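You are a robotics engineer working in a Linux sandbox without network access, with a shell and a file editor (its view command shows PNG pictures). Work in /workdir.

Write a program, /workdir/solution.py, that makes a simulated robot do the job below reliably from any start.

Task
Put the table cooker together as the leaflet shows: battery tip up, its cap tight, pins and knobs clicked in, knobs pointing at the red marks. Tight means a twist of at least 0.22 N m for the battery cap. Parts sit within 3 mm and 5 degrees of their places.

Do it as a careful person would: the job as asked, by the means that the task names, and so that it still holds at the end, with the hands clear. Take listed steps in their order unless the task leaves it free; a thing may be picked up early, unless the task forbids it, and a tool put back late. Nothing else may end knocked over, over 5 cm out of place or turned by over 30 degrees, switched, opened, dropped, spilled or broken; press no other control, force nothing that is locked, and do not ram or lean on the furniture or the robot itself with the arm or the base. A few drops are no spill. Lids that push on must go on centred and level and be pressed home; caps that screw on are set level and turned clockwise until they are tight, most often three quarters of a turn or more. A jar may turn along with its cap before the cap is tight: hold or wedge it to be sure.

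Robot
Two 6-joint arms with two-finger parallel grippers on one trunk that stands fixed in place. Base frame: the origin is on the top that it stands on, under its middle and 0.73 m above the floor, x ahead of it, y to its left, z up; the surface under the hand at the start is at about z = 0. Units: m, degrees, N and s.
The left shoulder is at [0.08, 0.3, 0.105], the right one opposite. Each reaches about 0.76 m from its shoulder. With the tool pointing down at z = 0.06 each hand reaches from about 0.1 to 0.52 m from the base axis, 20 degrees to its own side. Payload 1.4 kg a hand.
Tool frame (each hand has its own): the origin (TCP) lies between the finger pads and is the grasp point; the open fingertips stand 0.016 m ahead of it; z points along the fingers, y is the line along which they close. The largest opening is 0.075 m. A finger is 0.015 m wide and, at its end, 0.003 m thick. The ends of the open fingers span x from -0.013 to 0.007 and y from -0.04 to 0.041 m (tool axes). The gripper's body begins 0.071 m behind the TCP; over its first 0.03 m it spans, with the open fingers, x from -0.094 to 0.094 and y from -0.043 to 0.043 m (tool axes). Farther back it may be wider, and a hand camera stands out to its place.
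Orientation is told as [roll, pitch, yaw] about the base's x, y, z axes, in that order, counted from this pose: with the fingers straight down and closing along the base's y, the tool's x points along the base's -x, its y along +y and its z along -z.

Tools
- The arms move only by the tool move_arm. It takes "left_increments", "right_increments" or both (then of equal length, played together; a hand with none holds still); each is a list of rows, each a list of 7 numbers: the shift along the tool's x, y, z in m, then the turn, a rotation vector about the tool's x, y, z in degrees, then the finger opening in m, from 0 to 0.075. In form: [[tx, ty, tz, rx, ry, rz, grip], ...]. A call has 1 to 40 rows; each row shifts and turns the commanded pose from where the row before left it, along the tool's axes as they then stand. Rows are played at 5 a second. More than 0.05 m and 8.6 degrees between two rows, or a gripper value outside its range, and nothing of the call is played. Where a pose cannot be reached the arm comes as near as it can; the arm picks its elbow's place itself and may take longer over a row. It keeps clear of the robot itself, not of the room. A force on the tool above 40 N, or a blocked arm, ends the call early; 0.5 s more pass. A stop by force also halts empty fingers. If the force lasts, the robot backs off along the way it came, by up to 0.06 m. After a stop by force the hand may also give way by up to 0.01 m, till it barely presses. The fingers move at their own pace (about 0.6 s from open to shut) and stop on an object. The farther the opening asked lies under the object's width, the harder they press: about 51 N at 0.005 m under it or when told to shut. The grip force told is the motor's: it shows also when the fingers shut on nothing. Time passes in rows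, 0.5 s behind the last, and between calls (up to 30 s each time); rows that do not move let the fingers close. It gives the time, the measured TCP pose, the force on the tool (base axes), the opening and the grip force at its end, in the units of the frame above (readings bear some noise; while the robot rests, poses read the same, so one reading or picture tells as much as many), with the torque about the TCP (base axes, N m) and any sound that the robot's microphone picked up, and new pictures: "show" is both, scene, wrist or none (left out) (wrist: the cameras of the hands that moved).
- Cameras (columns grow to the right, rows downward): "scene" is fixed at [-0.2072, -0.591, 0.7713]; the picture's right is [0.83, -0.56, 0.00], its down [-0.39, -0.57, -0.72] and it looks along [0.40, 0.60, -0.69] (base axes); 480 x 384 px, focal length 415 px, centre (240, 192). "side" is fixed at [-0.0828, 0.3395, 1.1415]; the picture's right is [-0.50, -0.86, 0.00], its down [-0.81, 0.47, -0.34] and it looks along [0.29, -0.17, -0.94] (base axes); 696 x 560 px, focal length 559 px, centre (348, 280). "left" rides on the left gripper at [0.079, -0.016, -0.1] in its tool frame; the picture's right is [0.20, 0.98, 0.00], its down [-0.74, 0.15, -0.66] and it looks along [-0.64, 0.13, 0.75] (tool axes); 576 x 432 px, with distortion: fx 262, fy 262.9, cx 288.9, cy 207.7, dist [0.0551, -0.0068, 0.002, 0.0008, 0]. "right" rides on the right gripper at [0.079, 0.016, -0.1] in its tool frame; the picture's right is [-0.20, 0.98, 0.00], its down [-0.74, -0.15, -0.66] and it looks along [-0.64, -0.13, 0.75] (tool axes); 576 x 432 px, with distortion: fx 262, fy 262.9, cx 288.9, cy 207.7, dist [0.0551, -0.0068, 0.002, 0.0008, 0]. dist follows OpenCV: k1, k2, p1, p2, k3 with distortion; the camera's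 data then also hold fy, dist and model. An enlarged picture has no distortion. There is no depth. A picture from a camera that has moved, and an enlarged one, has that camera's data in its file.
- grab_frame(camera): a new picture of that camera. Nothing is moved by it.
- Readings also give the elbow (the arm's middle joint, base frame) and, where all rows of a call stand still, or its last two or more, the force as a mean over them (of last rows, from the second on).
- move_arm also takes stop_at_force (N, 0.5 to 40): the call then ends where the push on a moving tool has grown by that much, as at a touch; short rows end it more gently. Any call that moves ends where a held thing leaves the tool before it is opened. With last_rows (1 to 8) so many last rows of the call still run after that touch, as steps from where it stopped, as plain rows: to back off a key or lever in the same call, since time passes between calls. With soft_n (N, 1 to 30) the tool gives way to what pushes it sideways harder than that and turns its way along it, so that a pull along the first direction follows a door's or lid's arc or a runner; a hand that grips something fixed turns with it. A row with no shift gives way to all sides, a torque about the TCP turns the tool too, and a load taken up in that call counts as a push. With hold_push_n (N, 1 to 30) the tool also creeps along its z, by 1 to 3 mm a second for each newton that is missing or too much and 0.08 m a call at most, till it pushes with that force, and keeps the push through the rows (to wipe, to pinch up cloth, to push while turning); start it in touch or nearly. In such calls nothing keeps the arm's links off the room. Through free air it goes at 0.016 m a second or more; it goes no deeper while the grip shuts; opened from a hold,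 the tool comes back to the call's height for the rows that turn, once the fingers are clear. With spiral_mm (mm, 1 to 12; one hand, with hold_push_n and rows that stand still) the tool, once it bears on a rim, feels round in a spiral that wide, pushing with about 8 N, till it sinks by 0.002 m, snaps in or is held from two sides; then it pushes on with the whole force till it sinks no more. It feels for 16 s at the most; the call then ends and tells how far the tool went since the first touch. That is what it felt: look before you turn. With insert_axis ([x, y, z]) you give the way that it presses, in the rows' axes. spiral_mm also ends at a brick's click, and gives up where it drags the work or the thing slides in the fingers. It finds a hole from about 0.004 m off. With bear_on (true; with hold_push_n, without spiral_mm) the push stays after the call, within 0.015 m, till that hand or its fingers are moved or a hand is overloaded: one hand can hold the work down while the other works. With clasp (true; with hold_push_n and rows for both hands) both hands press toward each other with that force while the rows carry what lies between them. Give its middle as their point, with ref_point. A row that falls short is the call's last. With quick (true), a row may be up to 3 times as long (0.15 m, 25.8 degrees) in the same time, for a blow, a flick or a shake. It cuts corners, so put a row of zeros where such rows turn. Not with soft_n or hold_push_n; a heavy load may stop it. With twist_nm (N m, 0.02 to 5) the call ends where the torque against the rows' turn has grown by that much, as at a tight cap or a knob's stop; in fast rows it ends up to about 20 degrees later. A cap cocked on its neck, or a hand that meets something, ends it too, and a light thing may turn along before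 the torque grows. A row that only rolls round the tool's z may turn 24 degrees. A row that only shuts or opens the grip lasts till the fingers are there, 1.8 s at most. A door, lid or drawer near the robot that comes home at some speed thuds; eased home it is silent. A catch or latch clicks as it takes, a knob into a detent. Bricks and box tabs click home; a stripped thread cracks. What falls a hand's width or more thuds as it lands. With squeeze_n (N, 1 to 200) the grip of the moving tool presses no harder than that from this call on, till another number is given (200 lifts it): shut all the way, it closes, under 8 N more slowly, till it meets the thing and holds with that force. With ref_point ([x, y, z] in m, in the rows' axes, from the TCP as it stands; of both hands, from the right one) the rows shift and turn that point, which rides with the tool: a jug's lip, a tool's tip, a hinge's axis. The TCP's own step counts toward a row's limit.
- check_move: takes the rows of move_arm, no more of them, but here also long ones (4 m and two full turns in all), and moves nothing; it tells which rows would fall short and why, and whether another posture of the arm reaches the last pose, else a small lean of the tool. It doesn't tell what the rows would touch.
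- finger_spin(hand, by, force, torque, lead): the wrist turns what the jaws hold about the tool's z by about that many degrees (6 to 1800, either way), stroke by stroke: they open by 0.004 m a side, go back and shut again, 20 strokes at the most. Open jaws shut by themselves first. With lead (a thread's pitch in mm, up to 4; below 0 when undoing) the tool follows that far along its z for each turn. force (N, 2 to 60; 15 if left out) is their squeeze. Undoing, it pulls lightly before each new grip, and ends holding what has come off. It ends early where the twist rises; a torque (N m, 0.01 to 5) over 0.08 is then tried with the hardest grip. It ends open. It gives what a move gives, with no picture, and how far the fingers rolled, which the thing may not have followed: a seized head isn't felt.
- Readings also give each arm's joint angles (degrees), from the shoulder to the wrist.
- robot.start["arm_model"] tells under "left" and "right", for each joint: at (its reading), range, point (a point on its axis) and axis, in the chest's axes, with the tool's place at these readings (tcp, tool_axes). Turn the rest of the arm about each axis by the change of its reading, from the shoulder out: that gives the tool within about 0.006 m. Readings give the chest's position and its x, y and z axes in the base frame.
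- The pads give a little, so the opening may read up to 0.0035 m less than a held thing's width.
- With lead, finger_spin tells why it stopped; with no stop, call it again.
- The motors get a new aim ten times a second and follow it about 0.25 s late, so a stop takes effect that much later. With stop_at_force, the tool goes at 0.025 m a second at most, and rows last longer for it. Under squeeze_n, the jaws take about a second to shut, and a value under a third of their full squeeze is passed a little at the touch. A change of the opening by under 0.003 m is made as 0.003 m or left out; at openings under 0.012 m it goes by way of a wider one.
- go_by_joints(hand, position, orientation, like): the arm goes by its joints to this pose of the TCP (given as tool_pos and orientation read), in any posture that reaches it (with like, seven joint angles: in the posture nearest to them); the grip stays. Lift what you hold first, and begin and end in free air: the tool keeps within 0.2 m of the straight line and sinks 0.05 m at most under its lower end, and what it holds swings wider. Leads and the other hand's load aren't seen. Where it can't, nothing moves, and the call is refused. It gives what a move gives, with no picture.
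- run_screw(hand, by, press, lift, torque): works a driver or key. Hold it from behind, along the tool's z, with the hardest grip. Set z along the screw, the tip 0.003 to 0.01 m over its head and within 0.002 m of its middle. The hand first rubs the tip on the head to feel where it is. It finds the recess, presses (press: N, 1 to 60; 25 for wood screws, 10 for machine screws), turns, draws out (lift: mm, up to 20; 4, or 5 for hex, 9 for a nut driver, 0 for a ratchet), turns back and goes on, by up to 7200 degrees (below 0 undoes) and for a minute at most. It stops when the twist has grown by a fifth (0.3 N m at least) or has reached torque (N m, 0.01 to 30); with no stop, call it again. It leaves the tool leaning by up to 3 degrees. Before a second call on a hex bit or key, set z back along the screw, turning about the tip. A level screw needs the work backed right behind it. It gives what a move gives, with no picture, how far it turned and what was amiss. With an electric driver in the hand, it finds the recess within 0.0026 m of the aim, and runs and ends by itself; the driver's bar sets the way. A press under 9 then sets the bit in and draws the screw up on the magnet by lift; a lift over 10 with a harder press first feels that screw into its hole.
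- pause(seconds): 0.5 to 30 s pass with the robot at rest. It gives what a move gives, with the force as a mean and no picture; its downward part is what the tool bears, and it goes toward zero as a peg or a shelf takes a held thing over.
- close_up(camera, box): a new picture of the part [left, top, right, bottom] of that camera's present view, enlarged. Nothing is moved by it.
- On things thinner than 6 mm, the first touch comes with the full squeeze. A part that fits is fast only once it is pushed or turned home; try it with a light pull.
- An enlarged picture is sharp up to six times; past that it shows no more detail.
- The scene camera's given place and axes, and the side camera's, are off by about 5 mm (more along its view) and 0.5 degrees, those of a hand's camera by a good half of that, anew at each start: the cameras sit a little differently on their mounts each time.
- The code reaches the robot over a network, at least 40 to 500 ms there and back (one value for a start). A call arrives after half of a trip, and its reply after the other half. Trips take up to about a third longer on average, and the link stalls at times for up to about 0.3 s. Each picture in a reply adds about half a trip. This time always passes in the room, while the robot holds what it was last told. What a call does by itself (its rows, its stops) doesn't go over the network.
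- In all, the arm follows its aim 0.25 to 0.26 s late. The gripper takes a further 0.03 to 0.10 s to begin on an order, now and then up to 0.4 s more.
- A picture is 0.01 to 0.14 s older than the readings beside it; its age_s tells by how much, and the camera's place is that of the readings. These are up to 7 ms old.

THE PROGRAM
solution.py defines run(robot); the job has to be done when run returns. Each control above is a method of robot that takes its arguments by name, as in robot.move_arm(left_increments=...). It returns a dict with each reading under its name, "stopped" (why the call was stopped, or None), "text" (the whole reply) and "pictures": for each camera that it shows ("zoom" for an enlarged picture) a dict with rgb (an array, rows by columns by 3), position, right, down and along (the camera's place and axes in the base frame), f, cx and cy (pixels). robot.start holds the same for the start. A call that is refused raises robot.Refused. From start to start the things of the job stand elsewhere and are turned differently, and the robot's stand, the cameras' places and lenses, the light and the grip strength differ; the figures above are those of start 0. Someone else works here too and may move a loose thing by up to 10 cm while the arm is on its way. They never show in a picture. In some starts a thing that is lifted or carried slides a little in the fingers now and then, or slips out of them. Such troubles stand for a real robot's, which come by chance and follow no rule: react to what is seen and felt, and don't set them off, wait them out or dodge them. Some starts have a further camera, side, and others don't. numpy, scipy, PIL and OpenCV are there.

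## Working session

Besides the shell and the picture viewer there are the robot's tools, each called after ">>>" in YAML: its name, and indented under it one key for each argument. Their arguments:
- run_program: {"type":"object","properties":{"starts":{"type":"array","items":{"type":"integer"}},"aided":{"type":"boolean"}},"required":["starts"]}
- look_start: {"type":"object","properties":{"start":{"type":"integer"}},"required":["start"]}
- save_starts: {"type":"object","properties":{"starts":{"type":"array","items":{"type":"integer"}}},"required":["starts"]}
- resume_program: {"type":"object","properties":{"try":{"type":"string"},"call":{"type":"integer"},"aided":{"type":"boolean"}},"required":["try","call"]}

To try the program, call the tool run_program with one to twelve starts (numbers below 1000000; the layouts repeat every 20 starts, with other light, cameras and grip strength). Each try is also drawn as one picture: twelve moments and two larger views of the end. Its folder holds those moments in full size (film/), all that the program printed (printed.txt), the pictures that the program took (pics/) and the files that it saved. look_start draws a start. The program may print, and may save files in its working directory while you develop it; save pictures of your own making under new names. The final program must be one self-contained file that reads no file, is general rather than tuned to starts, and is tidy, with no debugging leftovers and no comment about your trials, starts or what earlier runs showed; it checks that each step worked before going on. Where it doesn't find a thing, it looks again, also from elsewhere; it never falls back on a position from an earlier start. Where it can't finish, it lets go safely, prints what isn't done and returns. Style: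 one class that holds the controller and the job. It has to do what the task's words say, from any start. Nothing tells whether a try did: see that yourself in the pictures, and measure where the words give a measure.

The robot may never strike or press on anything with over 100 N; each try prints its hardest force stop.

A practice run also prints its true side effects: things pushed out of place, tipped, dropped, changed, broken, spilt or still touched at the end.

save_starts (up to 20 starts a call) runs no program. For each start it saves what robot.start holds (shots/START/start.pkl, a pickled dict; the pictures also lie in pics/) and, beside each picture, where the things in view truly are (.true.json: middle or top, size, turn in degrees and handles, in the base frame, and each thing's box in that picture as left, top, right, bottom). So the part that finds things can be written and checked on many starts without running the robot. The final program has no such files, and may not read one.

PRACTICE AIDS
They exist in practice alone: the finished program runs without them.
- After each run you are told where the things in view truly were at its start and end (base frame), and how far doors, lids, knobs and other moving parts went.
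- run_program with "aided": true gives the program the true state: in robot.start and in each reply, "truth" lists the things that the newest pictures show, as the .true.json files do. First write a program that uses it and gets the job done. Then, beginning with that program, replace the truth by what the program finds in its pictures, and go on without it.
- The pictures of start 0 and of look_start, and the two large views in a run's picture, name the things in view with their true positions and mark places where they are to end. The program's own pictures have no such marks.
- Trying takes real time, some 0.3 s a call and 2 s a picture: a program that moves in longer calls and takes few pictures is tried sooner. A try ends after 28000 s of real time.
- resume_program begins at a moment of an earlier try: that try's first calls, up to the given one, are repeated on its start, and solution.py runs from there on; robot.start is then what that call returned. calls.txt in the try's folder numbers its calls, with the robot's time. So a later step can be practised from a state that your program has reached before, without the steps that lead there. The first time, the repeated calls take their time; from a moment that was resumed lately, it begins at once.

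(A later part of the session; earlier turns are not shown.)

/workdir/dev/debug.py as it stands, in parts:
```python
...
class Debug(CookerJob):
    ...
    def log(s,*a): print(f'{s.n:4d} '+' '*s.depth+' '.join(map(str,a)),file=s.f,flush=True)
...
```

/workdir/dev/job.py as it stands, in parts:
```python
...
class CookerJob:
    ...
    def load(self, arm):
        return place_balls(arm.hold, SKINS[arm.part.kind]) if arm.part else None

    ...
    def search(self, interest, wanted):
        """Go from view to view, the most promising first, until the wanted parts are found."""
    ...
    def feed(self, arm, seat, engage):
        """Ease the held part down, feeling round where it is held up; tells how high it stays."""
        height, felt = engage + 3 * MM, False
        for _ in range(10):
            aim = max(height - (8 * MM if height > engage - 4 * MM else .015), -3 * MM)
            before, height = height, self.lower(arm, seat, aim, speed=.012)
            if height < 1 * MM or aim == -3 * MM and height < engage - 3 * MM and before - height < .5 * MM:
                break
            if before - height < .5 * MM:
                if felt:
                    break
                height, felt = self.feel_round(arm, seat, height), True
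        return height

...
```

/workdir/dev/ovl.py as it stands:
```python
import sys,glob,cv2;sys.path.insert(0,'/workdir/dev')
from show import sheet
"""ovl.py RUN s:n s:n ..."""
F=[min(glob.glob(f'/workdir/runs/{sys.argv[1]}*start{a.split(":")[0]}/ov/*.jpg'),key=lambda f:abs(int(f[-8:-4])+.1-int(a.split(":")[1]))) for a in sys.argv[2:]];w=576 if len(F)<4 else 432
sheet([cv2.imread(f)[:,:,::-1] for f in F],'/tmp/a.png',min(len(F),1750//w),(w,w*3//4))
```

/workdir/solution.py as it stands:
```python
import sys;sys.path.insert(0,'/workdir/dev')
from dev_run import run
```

View /workdir/start0/pics/000_side.png

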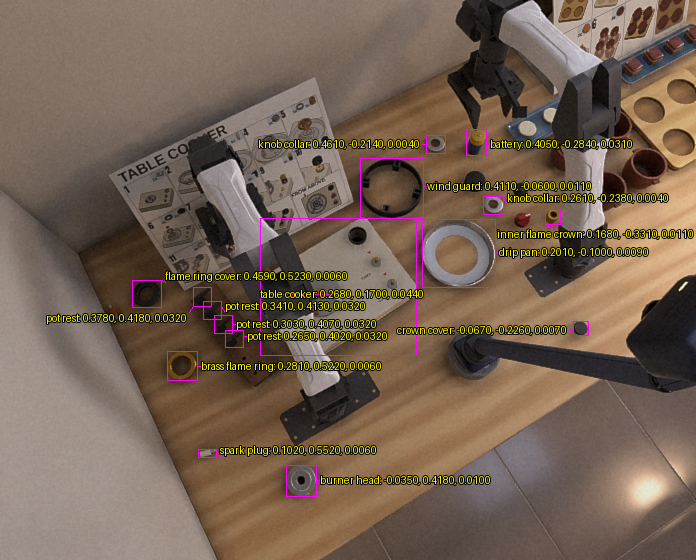

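```bash
cd /workdir/dev; for s in 41 43 47 50; do echo == $s; grep -E "< feel|> feel|PLAN" ../runs/016_start$s/log.txt | sed -E 's/\[[^]]*\]//g; s/cpu.*//; s/ +/ /g; s/final=//; s/feel_round//; s/(left|right) *([0-9.-]+)/\2/' | tr '\n' '|' | cut -c1-1800; echo; done
```

```text
== 41
 99 PLAN drip pan right True c0.4 t27 -> | 135 PLAN copper pin left False c4.3 t90 -> | 158 PLAN copper pin left True c4.3 t-45 -> | 184 >  0.006453 | 188 <  0.007318 | 200 >  0.006609 | 204 <  0.006903 | 218 >  0.007119 | 222 <  0.007099 | 237 PLAN copper pin left True c4.3 t-45 -> | 263 >  0.007182 | 267 <  0.006381 | 281 >  0.00738 | 285 <  0.006672 | 299 >  0.007317 | 303 <  0.007293 | 316 PLAN copper pin left True c4.3 t-45 -> | 323 PLAN copper pin left True c4.3 t-45 -> | 329 PLAN white pin left False c4.0 t-105 -> | 338 PLAN white pin left False c4.0 t-105 -> | 345 PLAN white pin left False c4.0 t-105 -> | 352 PLAN white pin left False c4.0 t-105 -> | 354 PLAN burner head left True c0.4 t10 -> | 362 PLAN burner head left True c0.4 t10 -> | 389 PLAN flame ring left True c2.5 t-20 -> | 416 PLAN crown right False c1.5 t0 -> | 424 PLAN crown right False c1.5 t0 -> | 443 PLAN crown left True c1.5 t10 -> | 470 PLAN ring cover left True c0.4 t10 -> | 574 PLAN ring cover left True c0.7 t10 -> | 581 PLAN ring cover left True c0.5 t10 -> | 588 PLAN ring cover left True c0.5 t10 -> | 614 PLAN ring cover left True c0.2 t10 -> | 616 PLAN crown cover right False c0.5 t0 -> | 638 PLAN crown cover left True c0.5 t10 -> | 665 PLAN wind guard left True c1.3 t10 -> | 693 PLAN pot rest left True c1.6 t0 -> | 715 >  0.0184 | 719 <  0.01844 | 730 >  0.01859 | 734 <  0.01854 | 747 >  0.0186 | 751 <  0.01871 | 768 >  0.01276 | 772 <  0.01281 | 783 >  0.01252 | 787 <  0.01319 | 801 >  0.02233 | 805 <  0.0225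 |

== 43
 137 PLAN drip pan right True c0.3 t27 -> | 171 PLAN copper pin left True c4.0 t-45 -> | 196 >  0.006875 | 200 <  0.008408 | 213 >  0.006516 | 217 <  0.008071 | 230 >  0.006447 | 234 <  0.007523 | 249 PLAN copper pin left True c4.0 t-45 -> | 274 >  0.006486 | 278 <  0.007944 | 291 >  0.00641 | 295 <  0.00814 | 308 >  0.006593 | 312 <  0.007916 | 327 PLAN copper pin left True c4.0 t-45 -> | 351 >  0.006414 | 355 <  0.00698 | 366 >  0.006674 | 370 <  0.007875 | 383 >  0.006705 | 387 <  0.007859 |

== 47
 99 PLAN drip pan right True c0.3 t27 -> | 132 PLAN copper pin left False c4.0 t90 -> | 135 PLAN copper pin NONE | 135 PLAN white pin left True c13.3 t60 -> | 158 PLAN white pin left True c3.9 t-45 -> | 181 PLAN white pin left True c3.9 t-45 -> | 191 PLAN white pin left True c3.9 t-45 -> | 203 PLAN white pin left True c3.9 t-45 -> | 209 PLAN burner head left True c0.4 t10 -> | 217 PLAN burner head left True c0.4 t10 -> | 245 PLAN flame ring left True c0.2 t10 -> | 275 PLAN crown left True c1.5 t10 -> | 304 PLAN ring cover left True c1.6 t-20 -> | 332 PLAN ring cover left True c0.2 t10 -> | 334 PLAN ring cover left True c0.2 t10 -> | 336 PLAN ring cover left True c0.2 t10 -> | 338 PLAN ring cover left True c0.2 t10 -> | 340 PLAN crown cover NONE | 340 PLAN wind guard right False c1.4 t-10 -> | 348 PLAN wind guard right False c1.4 t-10 -> | 365 PLAN wind guard left True c1.2 t10 -> | 397 PLAN pot rest left True c1.0 t10 -> | 424 PLAN pot rest left True c1.1 t10 -> | 450 >  0.02582 | 454 <  0.02789 | 471 >  0.02561 | 475 <  0.0278 | 492 >  0.02587 | 496 <  0.02855 | 519 PLAN pot rest left True c1.1 t-10 -> | 527 PLAN pot rest left True c1.1 t-10 -> | 554 >  0.02366 | 558 <  0.02485 | 575 >  0.02311 | 579 <  0.02385 | 596 >  0.0202 | 600 <  0.02036 | 628 PLAN pot rest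 left True c1.1 t10 -> | 656 >  0.0233 | 660 <  0.0252 | 677 >  0.02385 | 681 <  0.02557 | 698 >  0.02405 | 702 <  0.02627 | 731 PLAN pot rest left True c0.2 t10 -> | 760 PLAN pot rest left True c0.4 t20 -> | 788 PLAN pot rest left True c0.7 t10 -> | 810 >  0.01777 | 814 <  0.01787 | 824 >  0.01813 | 828 <  0.01828 | 838 >  0.01756 | 842 <  0.01778 | 859 >  0.01725 | 863 <  0.01742 | 881 PLAN pot rest left True c0.3 t10 -> | 902 >  0.01779 | 906 <  0.01781 | 917 >  0.01778 | 921 <  0.01819 | 932 >  0.01834 | 93

== 50
 120 PLAN drip pan right True c0.3 t27 -> | 144 PLAN drip pan right True c0.3 t27 -> | 151 PLAN drip pan right True c0.3 t27 -> | 187 PLAN copper pin NONE | 187 PLAN white pin left False c7.9 t-50 -> | 209 PLAN white pin left True c4.0 t-45 -> | 218 PLAN white pin left True c4.0 t-45 -> | 229 PLAN white pin left True c4.0 t-45 -> | 239 PLAN white pin left True c4.0 t-45 -> | 245 PLAN burner head left True c0.4 t10 -> | 272 PLAN flame ring left True c0.2 t10 -> | 298 >  0.001409 | 302 <  0.001605 | 308 PLAN crown right True c7.6 t40 -> |
```

```bash
cd /workdir/dev; python - <<'EOF'
import re,glob,collections,numpy as np
D=collections.defaultdict(list)
for f in glob.glob('../runs/016_*/log.txt'):
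    for l in open(f):
        m=re.search(r'match (.*) v\d+ merit ([\d.]+) score ([\d.]+)',l)
        if m: D[m[1]].append((float(m[3]),float(m[2])))
for k,v in D.items():
    s=np.sort([a for a,b in v]);print(k,len(v),'low',s[:10],'med',np.median(s))
EOF
cat refine.py | head -60
```

```text
drip pan 41 low [0.72 0.72 0.73 0.74 0.75 0.75 0.75 0.76 0.76 0.76] med 0.79
copper pin 58 low [0.73 0.74 0.77 0.77 0.77 0.78 0.78 0.79 0.79 0.79] med 0.82
white pin 41 low [0.   0.66 0.71 0.71 0.73 0.74 0.75 0.75 0.76 0.76] med 0.78
burner head 40 low [0.   0.19 0.2  0.21 0.22 0.27 0.27 0.29 0.32 0.38] med 0.81
flame ring 18 low [0.78 0.79 0.8  0.8  0.81 0.81 0.81 0.81 0.82 0.82] med 0.82
crown 19 low [0.56 0.83 0.85 0.85 0.86 0.87 0.87 0.89 0.9  0.9 ] med 0.9
ring cover 42 low [0.   0.   0.   0.   0.22 0.23 0.27 0.29 0.29 0.3 ] med 0.54
black knob 5 low [0.   0.23 0.29 0.33 0.41] med 0.29
cap 9 low [0.   0.   0.28 0.34 0.34 0.37 0.41 0.51 0.57] med 0.34
collar 6 low [0.   0.   0.17 0.29 0.31 0.49] med 0.22999999999999998
crown cover 14 low [0.   0.   0.26 0.72 0.73 0.73 0.74 0.77 0.78 0.78] med 0.755
wind guard 24 low [0.68 0.68 0.68 0.68 0.69 0.69 0.69 0.69 0.7  0.7 ] med 0.7
pot rest 210 low [0.59 0.59 0.6  0.6  0.61 0.61 0.61 0.62 0.62 0.62] med 0.69
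import sys,os,glob,re;sys.path.insert(0,'/workdir/dev');os.chdir('/tmp')
from debug import *
def views(kind,runs,limit=24):
    out=[]
    for d in sorted(sum((glob.glob(f'/workdir/runs/{r}*') for r in runs),[])):
        for n in sorted({int(m) for m in re.findall(rf'match {kind} v(\d+)',open(d+'/log.txt').read())}): out.append((os.path.basename(d),n))
    if len(out)>limit: out=[out[i] for i in np.linspace(0,len(out)-1,limit).astype(int)]
    V=[]
    for d,n in out:
        j,v=snap(d,n);job.fit=job.fit0;arm=next(a for a in j.arms if a.side==v.arm.side)
        P_=[p for p in j.parts if p.kind==kind and p.T is not None and not p.done]
        if not P_: continue
        p=arm.part or P_[0];T=j.tool(arm)@arm.hold if arm.part else p.T
        if p.kind!=kind: continue
        sc=j.scenery(arm,[p])[-1:] if arm.part else j.scenery(arm,[p]);f=j.match(v,kind,look_alikes(kind,T),.012,sc,spread(5,2));v.labels=None
        if getattr(f,'score',0)>.5: V.append([v,f.T,sc,T,bool(arm.part)])
    return V
def refine(make,x0,V,names,free,its=6):
    x=np.array(x0,float)
    for it in range(its):
        S=make(*x);w=(3,2,1.5,1.2,1,1,1,1)[it];H=np.eye(len(x))/.5**2;g=H@(np.array(x0)-x);sc=[]
        for i in range(len(x)):
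            if names[i] not in free: H[i,i]=1e9;g[i]=0
        prof=np.vstack([s.profile for s in S]);dp=[(np.vstack([s.profile for s in make(*(x+.01*e))])-prof)/.01 for e in np.eye(len(x))]
        for e in V:
            v,T,scn,T0,_=e;D=spread(5,1.5);f=job.fit0(v,S,T,T0,D,scn,(2,1.3,1));e[1]=T=f.T;sc.append(f.score)
            E=model_edges(v,S,T,scn,4)
            if len(E.pixels)<20: continue
            off,st=picture_edges(v,E,w);riv=rival_edges(E,4)
            own=np.exp(-.5*(off/w)**2);oth=np.exp(-.5*((off[...,None]-riv[:,None])/w)**2).sum(2);vo=st*own/(own+oth+.3);tot=vo.sum(1)+1e-9;r=(vo*off).sum(1)/tot
            rz=np.c_[norm(E.points[:,:2],axis=1),E.points[:,2]];d,k=cKDTree(prof).query(rz);U=E.points*[1,1,0]/(rz[:,:1]+1e-9)
            Js=np.stack([(E.J[:,:3]*(U*q[k,:1]+Z*q[k,1:])).sum(1) for q in dp],1);W=np.minimum(tot,.8)/2*(d<1e-5)
            A=(E.J.T*W)@E.J+inv(D);B=(E.J.T*W)@Js;H+=(Js.T*W)@Js-B.T@np.linalg.solve(A,B);g+=(Js.T*W)@r-B.T@np.linalg.solve(A,(E.J.T*W)@r-inv(D)@offset(T0,T))
        x+=np.linalg.solve(H,g)*1.3
        if it in(0,its-1): print(' score',np.mean(sc).round(3),' '.join(f'{n}={a:.2f}' for n,a in zip(names,x)))
    return x
M={'ring cover':(lambda ro,ri,c,ci,cb,z,si:[turned([(ri+cb,z),(ro-cb,z),(ro,z+cb),(ro,12-c),(ro-c,12),(ri+ci,12),(ri,12-ci),(ri,z+cb)],'dark'),turned(tube(si,19.5,0,z),'dark')],[29.5,17,1.5,1.5,1.5,5,17],'ro ri c ci cb z si','ro'),
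'flame ring':(lambda ro,ri,c,ci,cb,h:[turned(tube(ri,ro,0,h,c,ci,cb),'brass')],[28.6,20.2,.8,.8,.8,12],'ro ri c ci cb h','ro'),
'crown':(lambda ro,ri,c,ci,cb,h:[turned(tube(ri,ro,0,h,c,ci,cb),'brass')],[13,7.45,.8,.8,.8,22],'ro ri c ci cb h','ro'),
'crown cover':(lambda ro,c,cb,z,rp:[turned(tube(0,ro,z,14,c,0,cb),'dark'),turned(tube(0,rp,0,z),'dark')],[14.5,1.5,.8,7,6.75],'ro c cb z rp','ro'),
'burner head':(lambda ro,ri,c,ci,cb,z,so,si,h,cs:[turned([(ri,0),(ro-cb,0),(ro,cb),(ro,z-c),(ro-c,z),(so,z),(so,h-cs),(so-cs,h),(si+cs,h),(si,h-cs),(si,z),(ri+ci,z),(ri,z-ci)],'light')],[28,7.45,1,1,1,16,20,17,20,.7],'ro ri c ci cb z so si h cs','ro'),
'drip pan':(lambda ri,ro,wi,z,fo,fi,h,t:[turned([(ri,0),(ro,0),(ro,z),(fo,h),(fi,h),(wi,z),(wi,t),(ri,t)],'light')],[47.15,73.1,72.4,9.6,79.5,78.2,18,1.3],'ri ro wi z fo fi h t','fo'),
'copper pin':(lambda r,c,a,b,rs,cs,rt,L:[turned([(0,0),(rs-cs,0),(rs,cs),(rs,a),(0,a)],None),turned(tube(0,r,a,b,c,0,c),'copper'),turned(tube(0,rt,b,L),None)],[5.5,.8,9,29,3,.8,2.5,37],'r c a b rs cs rt L','r a'),
'white pin':(lambda r,c,a,b,rs,cs,rt,L:[turned([(0,0),(rs-cs,0),(rs,cs),(rs,a),(0,a)],None),turned(tube(0,r,a,b,c,0,c),'light'),turned(tube(0,rt,b,L),None)],[5.5,.8,9,29,3,.8,.9,35],'r c a b rs cs rt L','r a'),
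'battery':(lambda r,z,h,c,rn,H:[turned(tube(0,r,0,z),'blue'),turned(tube(0,r,z,h,c),'brass'),turned(tube(0,rn,h,H),None)],[16.5,42,59,.5,4.5,61],'r z h c rn H','r'),
'cap':(lambda r,h,c,cb:[turned(tube(0,r,0,h,c,0,cb),'dark')],[22.5,17.6,.9,.3],'r h c cb','r'),
'collar':(lambda ri,r,h,c,ci:[turned(tube(ri,r,0,h,c,ci),'light',smooth=(2,3))],[11.55,22,8,1.8,.3],'ri r h c ci','r'),
}
if __name__=='__main__':
    for kind in sys.argv[2:]:
        V=views(kind,sys.argv[1].split(','));mk,x0,names,fixed=M[kind];names=names.split();print(kind,len(V));refine(mk,x0,V,names,set(names)-set(fixed.split()))
```

```bash
cd /workdir/dev; python lg.py 016_start47 424 456 -v | cut -c1-150; python lg.py 016_start47 788 816 -v | cut -c1-150; python ovl.py 016 47:411 47:412 47:445 47:446 47:804 47:805 41:709 41:710
```

```text
424 match pot rest v424 merit 0.75 score 0.76
424 < check_seat rec(error=[-3.56 0.17 0.22 -0.1 -0.26 0.42],merit=0.7506)
424 PLAN pot rest left final=True c1.1 t10 [360.2 371.2 4.0 yaw -92.4 tilt 0.0] -> [269.1 164.2 64.1 yaw 43.5 tilt 0.0]
426 match pot rest v426 merit 0.63 score 0.73
426 < sight_part [359.9 372.9 4.4 yaw -92.5 tilt 0.3]
428 settle x1 [-1.15 0.47 3. 0.89 -0.26 -0.18]
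429 match pot rest v429 merit 0.79 score 0.80
429 < sight_part [360.3 371.6 3.4 yaw -92.6 tilt 0.5]
431 settle x2 [-1.42 0.34 -2.31 -0.16 0.23 0.2 ]
432 grip 0.0 5.4 54.2
434 match pot rest v434 merit 0.66 score 0.69
434 load change [1.72 -0.88 0.15 -0.18 -1.88 -0.33] vs plan (tool) [-3. -0.18 -2.07] opening 5.4
434 < pick True
436 match pot rest v436 merit 0.56 score 0.75
436 match pot rest v436 merit 0.57 score 0.76
436 load change [-0.41 0.15 0.35 0.28 -0.09 0.39] vs plan (tool) [-2.64 -0.02 -2.48] opening 5.4
437 < sight_seat [266.9 164.8 63.5 yaw 43.2 tilt 0.3]
442 settle x5 [3.02 -5.53 -2.9 -0.65 -0.64 0.17]
443 match pot rest v443 merit 0.54 score 0.71
443 match pot rest v443 merit 0.54 score 0.71
443 load change [-1.1 -0.06 1.81 0.03 -0.66 1.44] vs plan (tool) [-1.81 -0.1 -4.43] opening 5.4
444 < sight_seat [267.8 165.3 62.5 yaw 43.5 tilt 0.2]
449 settle x5 [5.72 -5.78 -9.17 0.35 -0.9 0.02]
450 lower 10.5 -> 25.8 [-5.7 5.82 25.78 -1.05 0.5 -0. ] F [-2.3, 3.9, 23.6]
454 < feel_round 0.02789
455 lower 19.9 -> 28.2 [-5.29 5.67 28.21 -0.25 0.6 -0.1 ] F [-3.0, 1.7, 18.7]
456 lower 27.5 -> 28.7 [-5.44 5.57 28.66 0.44 0.9 0.08] F [-0.7, 1.0, 14.9]

788 match pot rest v788 merit 0.73 score 0.73
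788 < check_seat rec(error=[0.36 0.31 0.86 -0.65 -0.9 -0.07],merit=0.7258)
788 > fit_part pot rest[436.2 368.1 4.0 yaw -92.4 tilt 0.0] 
788 PLAN pot rest left final=True c0.7 t10 [436.2 368.1 4.0 yaw -92.4 tilt 0.0] -> [271.3 247.5 64.1 yaw -46.5 tilt 0.0]
790 match pot rest v790 merit 0.76 score 0.77
790 < sight_part [437.5 368.6 4.3 yaw -92.3 tilt 0.3]
793 settle x2 [-1.68 2. -2.34 0.13 0.02 0.09]
794 match pot rest v794 merit 0.77 score 0.79
794 < sight_part [438.0 366.8 3.3 yaw -92.5 tilt 0.5]
796 settle x2 [-0.65 -0.1 -1.2 -0.18 0.03 0.2 ]
797 grip 0.0 5.4 53.8
799 match pot rest v799 merit 0.63 score 0.65
799 load change [0.91 -0.36 1.41 -0.24 -2.11 -0.22] vs plan (tool) [-1.66 -0.3 -2.45] opening 5.4
799 < pick True
801 match pot rest v801 merit 0.58 score 0.69
801 match pot rest v801 merit 0.58 score 0.69
801 load change [-0.79 -0.11 1.22 0.19 -0.44 -0.39] vs plan (tool) [-1.05 -0.41 -3.77] opening 5.4
802 < sight_seat [269.7 245.1 64.0 yaw -45.5 tilt 0.4]
805 settle x3 [-0.26 -0.04 -0.01 -0.13 0.25 0.02]
806 match pot rest v806 merit 0.57 score 0.68
806 match pot rest v806 merit 0.57 score 0.68
806 load change [-0.32 0.08 0.32 0.18 0.09 0.14] vs plan (tool) [-0.77 -0.32 -4.13] opening 5.4
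807 < sight_seat [270.0 245.9 63.6 yaw -45.2 tilt 0.4]
808 settle x1 [0.05 0.04 -0.89 -0.03 0.1 -0.18]
809 lower 10.5 -> 17.8 [0.68 -0.29 17.76 0.26 -0.9 0.09] F [0.3, -0.1, 5.8]
810 lower 9.8 -> 17.8 [0.9 -0.13 17.78 0.37 -1.09 0.11] F [0.2, -0.1, 6.6]
814 < feel_round 0.01787
815 lower 9.9 -> 17.7 [1.98 -0.78 17.68 0.08 -1.2 0.06] F [-2.1, 0.6, 4.8]
816 lower 27.5 -> 25.3 [0.16 0.22 25.3 -0.06 -0.21 0.16] F [-2.5, 1.2, -3.3]
```

View /tmp/a.png

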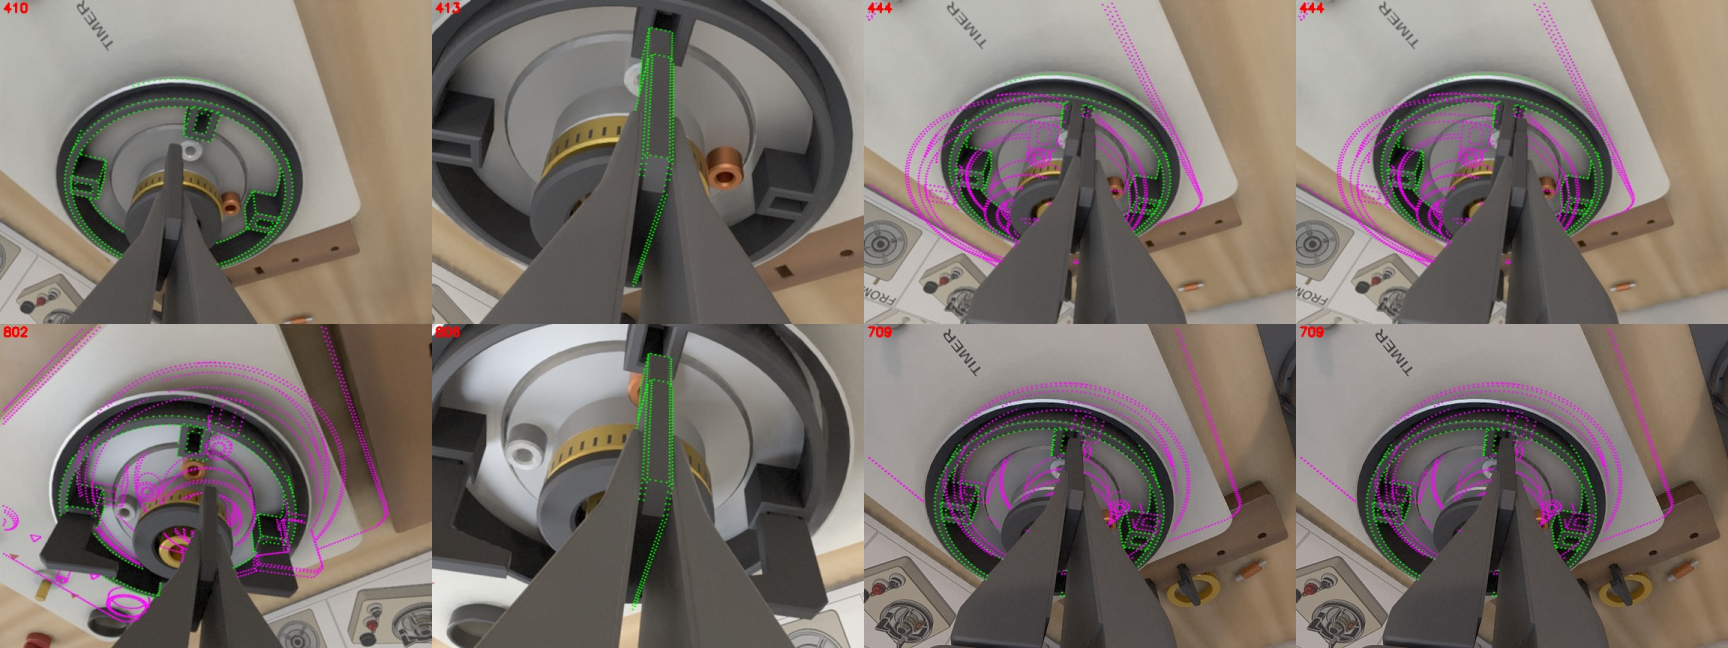

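```bash
cd /workdir/dev; grep -n -E "heard" ../runs/01[456]_*/log.txt | sed -E 's/.*runs\///' | cut -c1-160 | head -20; for s in 41 43 47 50; do echo == $s; grep -E "load change" ../runs/016_start$s/log.txt | python -c "
import sys,re,numpy as np
for l in sys.stdin:
    v=np.array(re.search(r'change \[(.*?)\]',l)[1].split(),float)
    if np.linalg.norm(v[:3])>2.5 or np.linalg.norm(v[3:5])>4: print(l.split()[0],v.round(1).tolist(),l.split()[-1],end=' | ')
print()"; done
```

```text
016_start41/log.txt:889: 560    EXTRA {'heard': 'thud', 'stops so far': '3, the hardest at 51 N'}
016_start41/log.txt:890: 560    TEXT ['clock: 1764.5', "left joints allow a turn about the tool's z of: [220.0, -20.0]", 'heard: thud', 'stops so far: 3, the ha
== 41
191 [1.8, 0.1, 0.3, 0.1, -4.0, -0.1] 9.5 | 207 [2.5, -0.0, 0.6, -0.1, -5.5, 0.0] 9.5 | 229 [2.8, -0.0, 0.9, -0.1, -6.2, 0.0] 9.5 | 270 [2.0, 0.1, 0.6, 0.2, -4.4, -0.2] 9.5 | 289 [1.8, -0.0, 0.4, -0.1, -4.3, 0.0] 9.5 | 705 [-1.3, -0.2, 2.2, 0.3, -0.2, -0.0] 5.4 | 708 [-4.0, -1.1, 1.2, -1.0, 3.3, 0.3] 5.4 | 722 [3.5, 1.0, 0.6, 1.2, -3.8, -0.5] 5.4 | 741 [-4.5, -1.3, -0.3, -1.5, 4.7, 0.7] 5.4 | 757 [4.8, 1.3, 0.2, 1.4, -4.7, -0.7] 5.4 | 794 [-2.4, -0.4, 5.3, -0.0, 1.3, 0.2] 5.4 | 
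== 43
147 [-1.4, -0.8, 3.4, -2.7, 0.1, -0.5] 2.9 | 259 [-1.2, 0.2, 2.4, -0.0, 0.4, -0.2] 9.4 | 
== 47
314 [-2.4, -0.1, 2.4, 0.9, -1.2, -0.3] 58.1 | 316 [1.5, 0.5, -2.8, -0.6, 1.7, -0.0] 58.1 | 357 [-2.5, -1.5, -1.2, 0.3, 0.6, -1.6] 4.8 | 568 [2.2, 0.1, -1.2, 0.2, -2.6, 0.3] 5.4 | 582 [3.5, 0.7, -1.5, 0.9, -3.8, 0.4] 5.4 | 589 [3.3, -0.2, -1.2, 0.0, -2.4, 0.6] 5.4 | 607 [-11.5, 0.7, 5.6, -0.2, 11.8, -1.8] 5.4 | 613 [2.8, 0.3, -0.2, 0.3, -2.8, 0.4] 5.4 | 642 [-1.3, -0.4, 2.2, 0.1, -0.8, -0.9] 5.4 | 1125 [1.1, 0.0, -3.1, -0.1, -0.4, 0.2] 5.4 | 1161 [4.3, -3.1, -2.3, -0.5, -1.9, 0.6] 5.4 | 1163 [-1.7, -0.4, 2.8, 0.2, -0.9, -0.7] 5.4 | 
== 50
130 [-3.4, -0.9, 0.4, -0.2, -0.2, -1.3] 2.2 | 161 [-1.7, -1.2, 3.0, -2.3, -0.3, -0.4] 2.5 | 
```

```bash
cd /workdir/dev; cat > ease_an.py <<'EOF'
import re,glob,sys,numpy as np
np.set_printoptions(precision=2,suppress=True,linewidth=200)
for f in sorted(glob.glob(f'../runs/{sys.argv[1]}_*/log.txt')):
    R=[];part=None
    for l in open(f):
        m=re.search(r'PLAN (.*?) (left|right|NONE)',l)
        if m: part=m[1]
        if ' EASE ' in l:
            v=[np.array(x.split(),float) for x in re.findall(r'\[(.*?)\]',l)]
            R.append((int(l.split()[0]),l.split()[2],part,'True' in l,*v))
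    print(f)
    last=None
    for n,side,part,held,q,e,sag,db in R[:int(sys.argv[2])]:
        print(n,side[0],part[:9],int(held),q.round().astype(int),'need',sag-e)
    break
EOF
python ease_an.py 016 44
```

```text
../runs/016_start41/log.txt
104 r drip pan 0 [ 58 -38 159  32  -2  88] need [-0.76 -0.04 -0.01 -0.24 -0.36 -0.53]
106 r drip pan 0 [ 58 -38 159  31  -1  89] need [-0.81 -0.17  0.15 -0.22 -0.63 -0.65]
113 r drip pan 1 [62 33 73 48 -8 75] need [ 0.12 -1.11  0.43 -0.74 -0.77 -0.15]
114 r drip pan 1 [62 33 73 48 -8 75] need [ 0.2  -1.58  0.29 -1.09 -0.79  0.08]
115 r drip pan 1 [62 33 73 48 -8 75] need [-0.01 -1.79 -0.07 -1.44 -0.87  0.06]
116 r drip pan 1 [62 33 73 48 -8 75] need [-0.08 -1.73 -0.37 -1.5  -0.94  0.  ]
117 r drip pan 1 [62 33 73 48 -8 75] need [-0.05 -1.78  0.03 -1.73 -0.99  0.09]
120 r drip pan 1 [62 33 74 47 -7 75] need [-0.16 -1.65 -0.08 -1.76 -0.69  0.15]
121 r drip pan 1 [62 33 74 47 -7 75] need [-0.23 -1.41 -0.28 -1.69 -0.64  0.06]
122 r drip pan 1 [62 33 74 47 -7 75] need [-0.25 -1.23 -0.41 -1.65 -0.66  0.02]
123 r drip pan 1 [62 33 74 47 -7 75] need [-0.27 -1.12 -0.39 -1.7  -0.63 -0.01]
124 r drip pan 1 [62 33 74 47 -7 75] need [-0.31 -0.79 -1.46 -1.07 -0.67 -0.04]
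140 l copper pi 0 [127 -22 146  56  -1 -78] need [-0.18  0.44 -0.23  0.01 -0.09 -0.26]
142 l copper pi 0 [126 -22 146  56  -1 -79] need [-0.73  0.22 -0.02 -0.18 -0.33 -0.46]
143 l copper pi 0 [126 -22 146  56  -1 -79] need [-0.47  0.19  0.15 -0.34 -0.03 -0.38]
150 l copper pi 1 [-65  21 100  58   1  95] need [-0.03  0.23 -0.06 -0.09  0.1   0.13]
151 l copper pi 1 [-65  21 100  58   1  95] need [ 0.11 -0.12 -0.16  0.08 -0.05  0.01]
163 l copper pi 0 [-73  24 104  55 -44 -94] need [-0.1   0.42  0.37 -0.48 -0.83  0.09]
165 l copper pi 0 [-73  25 103  56 -44 -95] need [-0.11  0.31  0.45 -0.52 -0.92 -0.31]
172 l copper pi 1 [ 55 -23 146  74  43 -67] need [-0.2  -0.16  0.17  0.08  0.62 -0.12]
173 l copper pi 1 [ 55 -23 146  74  43 -67] need [-0.29 -0.16 -0.12 -0.04  0.88 -0.46]
174 l copper pi 1 [ 55 -23 146  74  43 -67] need [-0.08 -0.66 -0.26  0.55  0.71 -0.05]
177 l copper pi 1 [ 55 -23 147  73  43 -67] need [-0.04 -0.32 -0.1   0.12  0.49 -0.16]
178 l copper pi 1 [ 55 -23 147  73  43 -67] need [-0.37 -0.14 -0.17 -0.13  0.32 -0.72]
179 l copper pi 1 [ 55 -23 147  73  43 -67] need [-0.39 -0.36 -0.26 -0.39  0.22 -0.87]
180 l copper pi 1 [ 55 -23 147  73  43 -67] need [-0.34 -0.46 -0.38  0.26  0.1  -0.41]
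181 l copper pi 1 [ 55 -23 147  73  43 -67] need [-0.25 -0.45 -0.23  0.18 -0.02 -0.14]
193 l copper pi 1 [ 57 -20 147  74  45 -62] need [-0.43 -0.37  0.13 -0.44  1.23 -0.74]
194 l copper pi 1 [ 57 -20 147  74  45 -62] need [-0.65 -0.3   0.13 -0.64  1.09 -1.15]
197 l copper pi 1 [ 57 -19 148  72  46 -62] need [-0.7  -0.68  0.02 -0.32  0.94 -1.13]
209 l copper pi 1 [ 60 -14 149  73  49 -56] need [-0.45 -0.81 -0.2   0.26  1.16 -0.93]
212 l copper pi 1 [ 60 -13 150  72  49 -55] need [-0.62 -0.51  0.01 -0.63  1.07 -1.1 ]
213 l copper pi 1 [ 60 -13 150  72  49 -55] need [-0.52 -0.48  0.2  -0.45  0.85 -1.  ]
214 l copper pi 1 [ 60 -13 150  72  49 -55] need [-0.57 -0.48  0.03 -0.32  0.66 -1.05]
215 l copper pi 1 [ 60 -13 150  72  49 -55] need [-0.43 -0.54 -0.21 -0.14  0.47 -0.75]
216 l copper pi 1 [ 60 -13 150  72  49 -55] need [-0.12 -0.58 -0.16  0.25  0.28 -0.64]
230 l copper pi 1 [-69  28  92  40 -21 -45] need [ 0.47  0.53 -0.69  0.2   0.33  0.26]
231 l copper pi 1 [-69  28  92  40 -21 -45] need [ 0.22  0.47 -0.85  0.31  0.02  0.06]
241 l copper pi 0 [-75  22 109  19 -35 -45] need [ 0.27  0.33  0.21 -0.6  -0.34  0.41]
242 l copper pi 0 [-75  22 109  19 -35 -45] need [ 0.26 -0.02  0.1  -0.07 -0.49  0.12]
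244 l copper pi 0 [-75  22 109  18 -35 -45] need [ 0.13  0.04  0.04  0.28 -0.43 -0.01]
245 l copper pi 0 [-75  22 109  18 -35 -45] need [ 0.3   0.01 -0.06  0.63 -0.27  0.12]
253 l copper pi 1 [ 54 -23 146  74  42 -67] need [-0.35 -0.01 -0.2  -0.53 -0.09 -0.7 ]
254 l copper pi 1 [ 54 -23 146  74  42 -67] need [-0.71 -0.39 -0.06 -0.69  0.04 -0.89]
```

```bash
cd /workdir; cat runs/010_start16/solution.py | head -60; ls runs/010_start16 dev; head -c 1500 runs/010_start16/printed.txt
```

```text
import sys,pickle,time
sys.path.insert(0,'/workdir/dev')
from ex import *
np.set_printoptions(precision=2,suppress=True,linewidth=200)
W=np.radians([.35,1.1,1,.9,.8,.7])
def run(robot):
    c=Ex(robot);rng=np.random.default_rng(0);S=np.array([1,1,-1,1,1,1])
    alt=lambda a,b,n:np.linspace(a,b,n)*np.resize([1,-1],n)
    V={'b':np.linspace(2,.7,16)*np.resize([1,1,-1,-1],16),'b12':np.linspace(1.8,.9,12)*np.resize([1,1,-1,-1],12),'e12':alt(3.3,1.4,12),'e8':alt(3.2,1.8,8),'e16':alt(3.2,1.2,16)}
    for h,sg in(('left',1),('right',-1)):
      qq=lambda:ik(h,c.T(h))[0];c.grip[h]=0
      for T in(down(.38,.2*sg,.14,30),down(.22,.22*sg,.15,-70*sg)):
        c.go(h,T);q0=ik(h,T)[0];L=[]
        for s in(1,-1,1,-1):
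            qc=q0+s*np.radians(2.5)*S;c.goq(h,qc);c.play(h,[c.cmd[h]]*3);L.append(np.degrees(qc-qq())*S)
        L=np.array(L);w=(L[::2].mean(0)-L[1::2].mean(0))/2;print(h,'WIDTH',w,'bias',L.mean(0)*S)
        for name,v in V.items():
            E=[]
            for k in range(5):
                Tg=pose(T[:3,:3],T[:3,3]+rng.uniform(-.003,.003,3));qg=ik(h,Tg)[0]
                c.play(h,fk(h,np.array([qg+W*S*a for a in [v[0]/3,*v,0]])))
                e=np.r_[(c.T(h)-Tg)[:3,3]*1e3,np.degrees(qq()-qg)];E.append(e)
            print(h,name,'MEAN',np.mean(E,0),'SD',np.std(E,0,ddof=1))
dev:
V16.pkl
__pycache__
build.py
cal1.py
cal2.py
cal3.py
cal4.py
cal5.py
cfg.json
debug.py
dev_run.py
ease_an.py
ed.py
ex.py
f1.py
f2.py
f3.py
f4.py
f5.py
f6.py
f7.py
geo.py
job.py
kin.py
lg.py
m_cooker.py
m_parts.py
ovl.py
ovs.py
pl.py
pl2.py
refine.py
shape.py
show.py
src
sv.py
truth.py

runs/010_start16:
calls.txt
film
film.png
printed.txt
solution.py
left WIDTH [0.09 1.08 0.76 0.72 0.93 0.59] bias [-0.13 -0.1  -0.15 -0.01 -0.21 -0.1 ]
left b MEAN [-0.6   0.27 -1.16  0.02  0.13  0.13  0.05  0.01  0.06] SD [0.33 0.25 0.71 0.05 0.04 0.16 0.13 0.04 0.1 ]
left b12 MEAN [-0.52  0.65 -1.86  0.08  0.28  0.1   0.11 -0.01  0.02] SD [0.27 0.32 0.71 0.07 0.11 0.07 0.05 0.06 0.07]
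left e12 MEAN [-0.3   0.7  -2.87  0.15  0.68 -0.16  0.35  0.11  0.1 ] SD [0.25 0.31 0.15 0.06 0.08 0.14 0.08 0.03 0.05]
left e8 MEAN [-0.3   0.58 -2.95  0.13  0.76 -0.24  0.43  0.08 -0.03] SD [0.44 0.21 0.62 0.03 0.08 0.14 0.11 0.06 0.06]
left e16 MEAN [-0.18  0.35 -3.15  0.1   0.71 -0.13  0.29  0.09 -0.04] SD [0.41 0.24 0.28 0.05 0.07 0.07 0.03 0.05 0.07]
left WIDTH [0.28 0.71 1.15 1.03 0.78 0.58] bias [-0.08 -0.19  0.17 -0.23 -0.29  0.01]
left b MEAN [-0.24 -0.01 -0.49  0.09  0.32 -0.09  0.18  0.15  0.01] SD [0.33 0.26 0.34 0.08 0.1  0.09 0.06 0.06 0.09]
left b12 MEAN [-0.46 -0.17 -0.25  0.03  0.26 -0.11  0.21  0.16 -0.03] SD [0.48 0.26 0.33 0.14 0.14 0.05 0.07 0.08 0.14]
left e12 MEAN [-0.48 -0.44  0.25  0.09  0.18 -0.2   0.23  0.31  0.01] SD [0.32 0.35 0.45 0.07 0.09 0.1  0.08 0.08 0.06]
left e8 MEAN [-0.65 -0.65  0.67  0.01  0.14 -0.27  0.29  0.3  -0.09] SD [0.24 0.53 0.25 0.15 0.13 0.06 0.06 0.05 0.12]
left e16 MEAN [-0.45 -0.45  0.14  0.09  0.3  -0.24  0.28  0.3  -0.07] SD [0.5  0.23 0.18 0.14 0.07 0.1  0.06 0.06 0.09]
right WIDTH [0.16 1.29 1.08 0.82 0.79 0.73] bias [-0.04 -0.16 -0.19  0.   -0.12  0.08]
right b MEAN [-0.71  0.47 -1.72  0.14  0.18  0.
```

```bash
cd /workdir; python - <<'EOF'
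import json,glob
seen={}
for f in glob.glob('shots/*/pics/*.true.json'):
    d=json.load(open(f))
    for t in (d if isinstance(d,list) else d.get('things',d)):
        n=t.get('name')
        if n not in seen: seen[n]={k:v for k,v in t.items() if k not in('box','name')}
for n,v in seen.items(): print(n,json.dumps(v)[:170])
EOF
```

```text
table cooker {"centre": [0.298, 0.128, 0.044], "size": [0.27, 0.222, 0.087], "yaw": -86.0, "tilt": 0, "foot_top_z": [0.0, 0.087]}
drip pan {"centre": [0.283, -0.125, 0.009], "size": [0.159, 0.159, 0.018], "yaw": -90.0, "tilt": 0, "foot_top_z": [0.0, 0.018]}
burner head {"centre": [0.231, 0.508, 0.01], "size": [0.056, 0.056, 0.02], "yaw": 12.0, "tilt": 0, "foot_top_z": [0.0, 0.02]}
inner flame crown {"centre": [0.495, -0.252, 0.011], "size": [0.026, 0.026, 0.022], "yaw": 33.0, "tilt": 0, "foot_top_z": [0.0, 0.022]}
brass flame ring {"centre": [0.334, 0.463, 0.006], "size": [0.058, 0.057, 0.012], "yaw": -117.0, "tilt": 0, "foot_top_z": [0.0, 0.012]}
flame ring cover {"centre": [0.181, 0.362, 0.006], "size": [0.059, 0.058, 0.012], "yaw": 130.0, "tilt": 0, "foot_top_z": [0.0, 0.012]}
crown cover {"centre": [0.161, -0.277, 0.007], "size": [0.029, 0.029, 0.014], "yaw": 14.0, "tilt": 0, "foot_top_z": [0.0, 0.014]}
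wind guard {"centre": [0.492, -0.119, 0.011], "size": [0.141, 0.141, 0.022], "yaw": -94.0, "tilt": 0, "foot_top_z": [0.0, 0.022]}
pot rest {"centre": [0.466, 0.352, 0.032], "size": [0.04, 0.006, 0.056], "yaw": -89.0, "tilt": 0, "foot_top_z": [0.004, 0.06]}
battery {"centre": [0.463, -0.323, 0.031], "size": [0.033, 0.033, 0.061], "yaw": -53.0, "tilt": 0, "foot_top_z": [0.0, 0.061]}
knob collar {"centre": [0.151, -0.065, 0.004], "size": [0.044, 0.044, 0.008], "yaw": 161.0, "tilt": 0, "foot_top_z": [0.0, 0.008]}
spark plug {"centre": [0.562, 0.518, 0.006], "size": [0.011, 0.011, 0.035], "yaw": -152.0, "tilt": 90, "foot_top_z": [0.0, 0.011]}
```

```bash
cd /workdir/dev; sed -i "s/'r c a b rs cs rt L','r a')/'r c a b rs cs rt L','L')/" refine.py; timeout 500 python refine.py 016 "white pin" "copper pin"; grep -h "flame sensor" -r ../runs/*/printed.txt | head -2
```

```text
white pin 19
 score 0.763 r=5.48 c=0.82 a=9.05 b=29.25 rs=2.76 cs=0.70 rt=0.89 L=35.00
 score 0.809 r=5.54 c=0.82 a=9.10 b=29.41 rs=2.99 cs=0.81 rt=1.03 L=35.00
copper pin 24
 score 0.742 r=5.54 c=0.83 a=9.09 b=29.29 rs=2.96 cs=0.79 rt=2.38 L=37.00
 score 0.84 r=5.54 c=0.81 a=9.14 b=29.40 rs=3.02 cs=0.82 rt=2.40 L=37.00
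```

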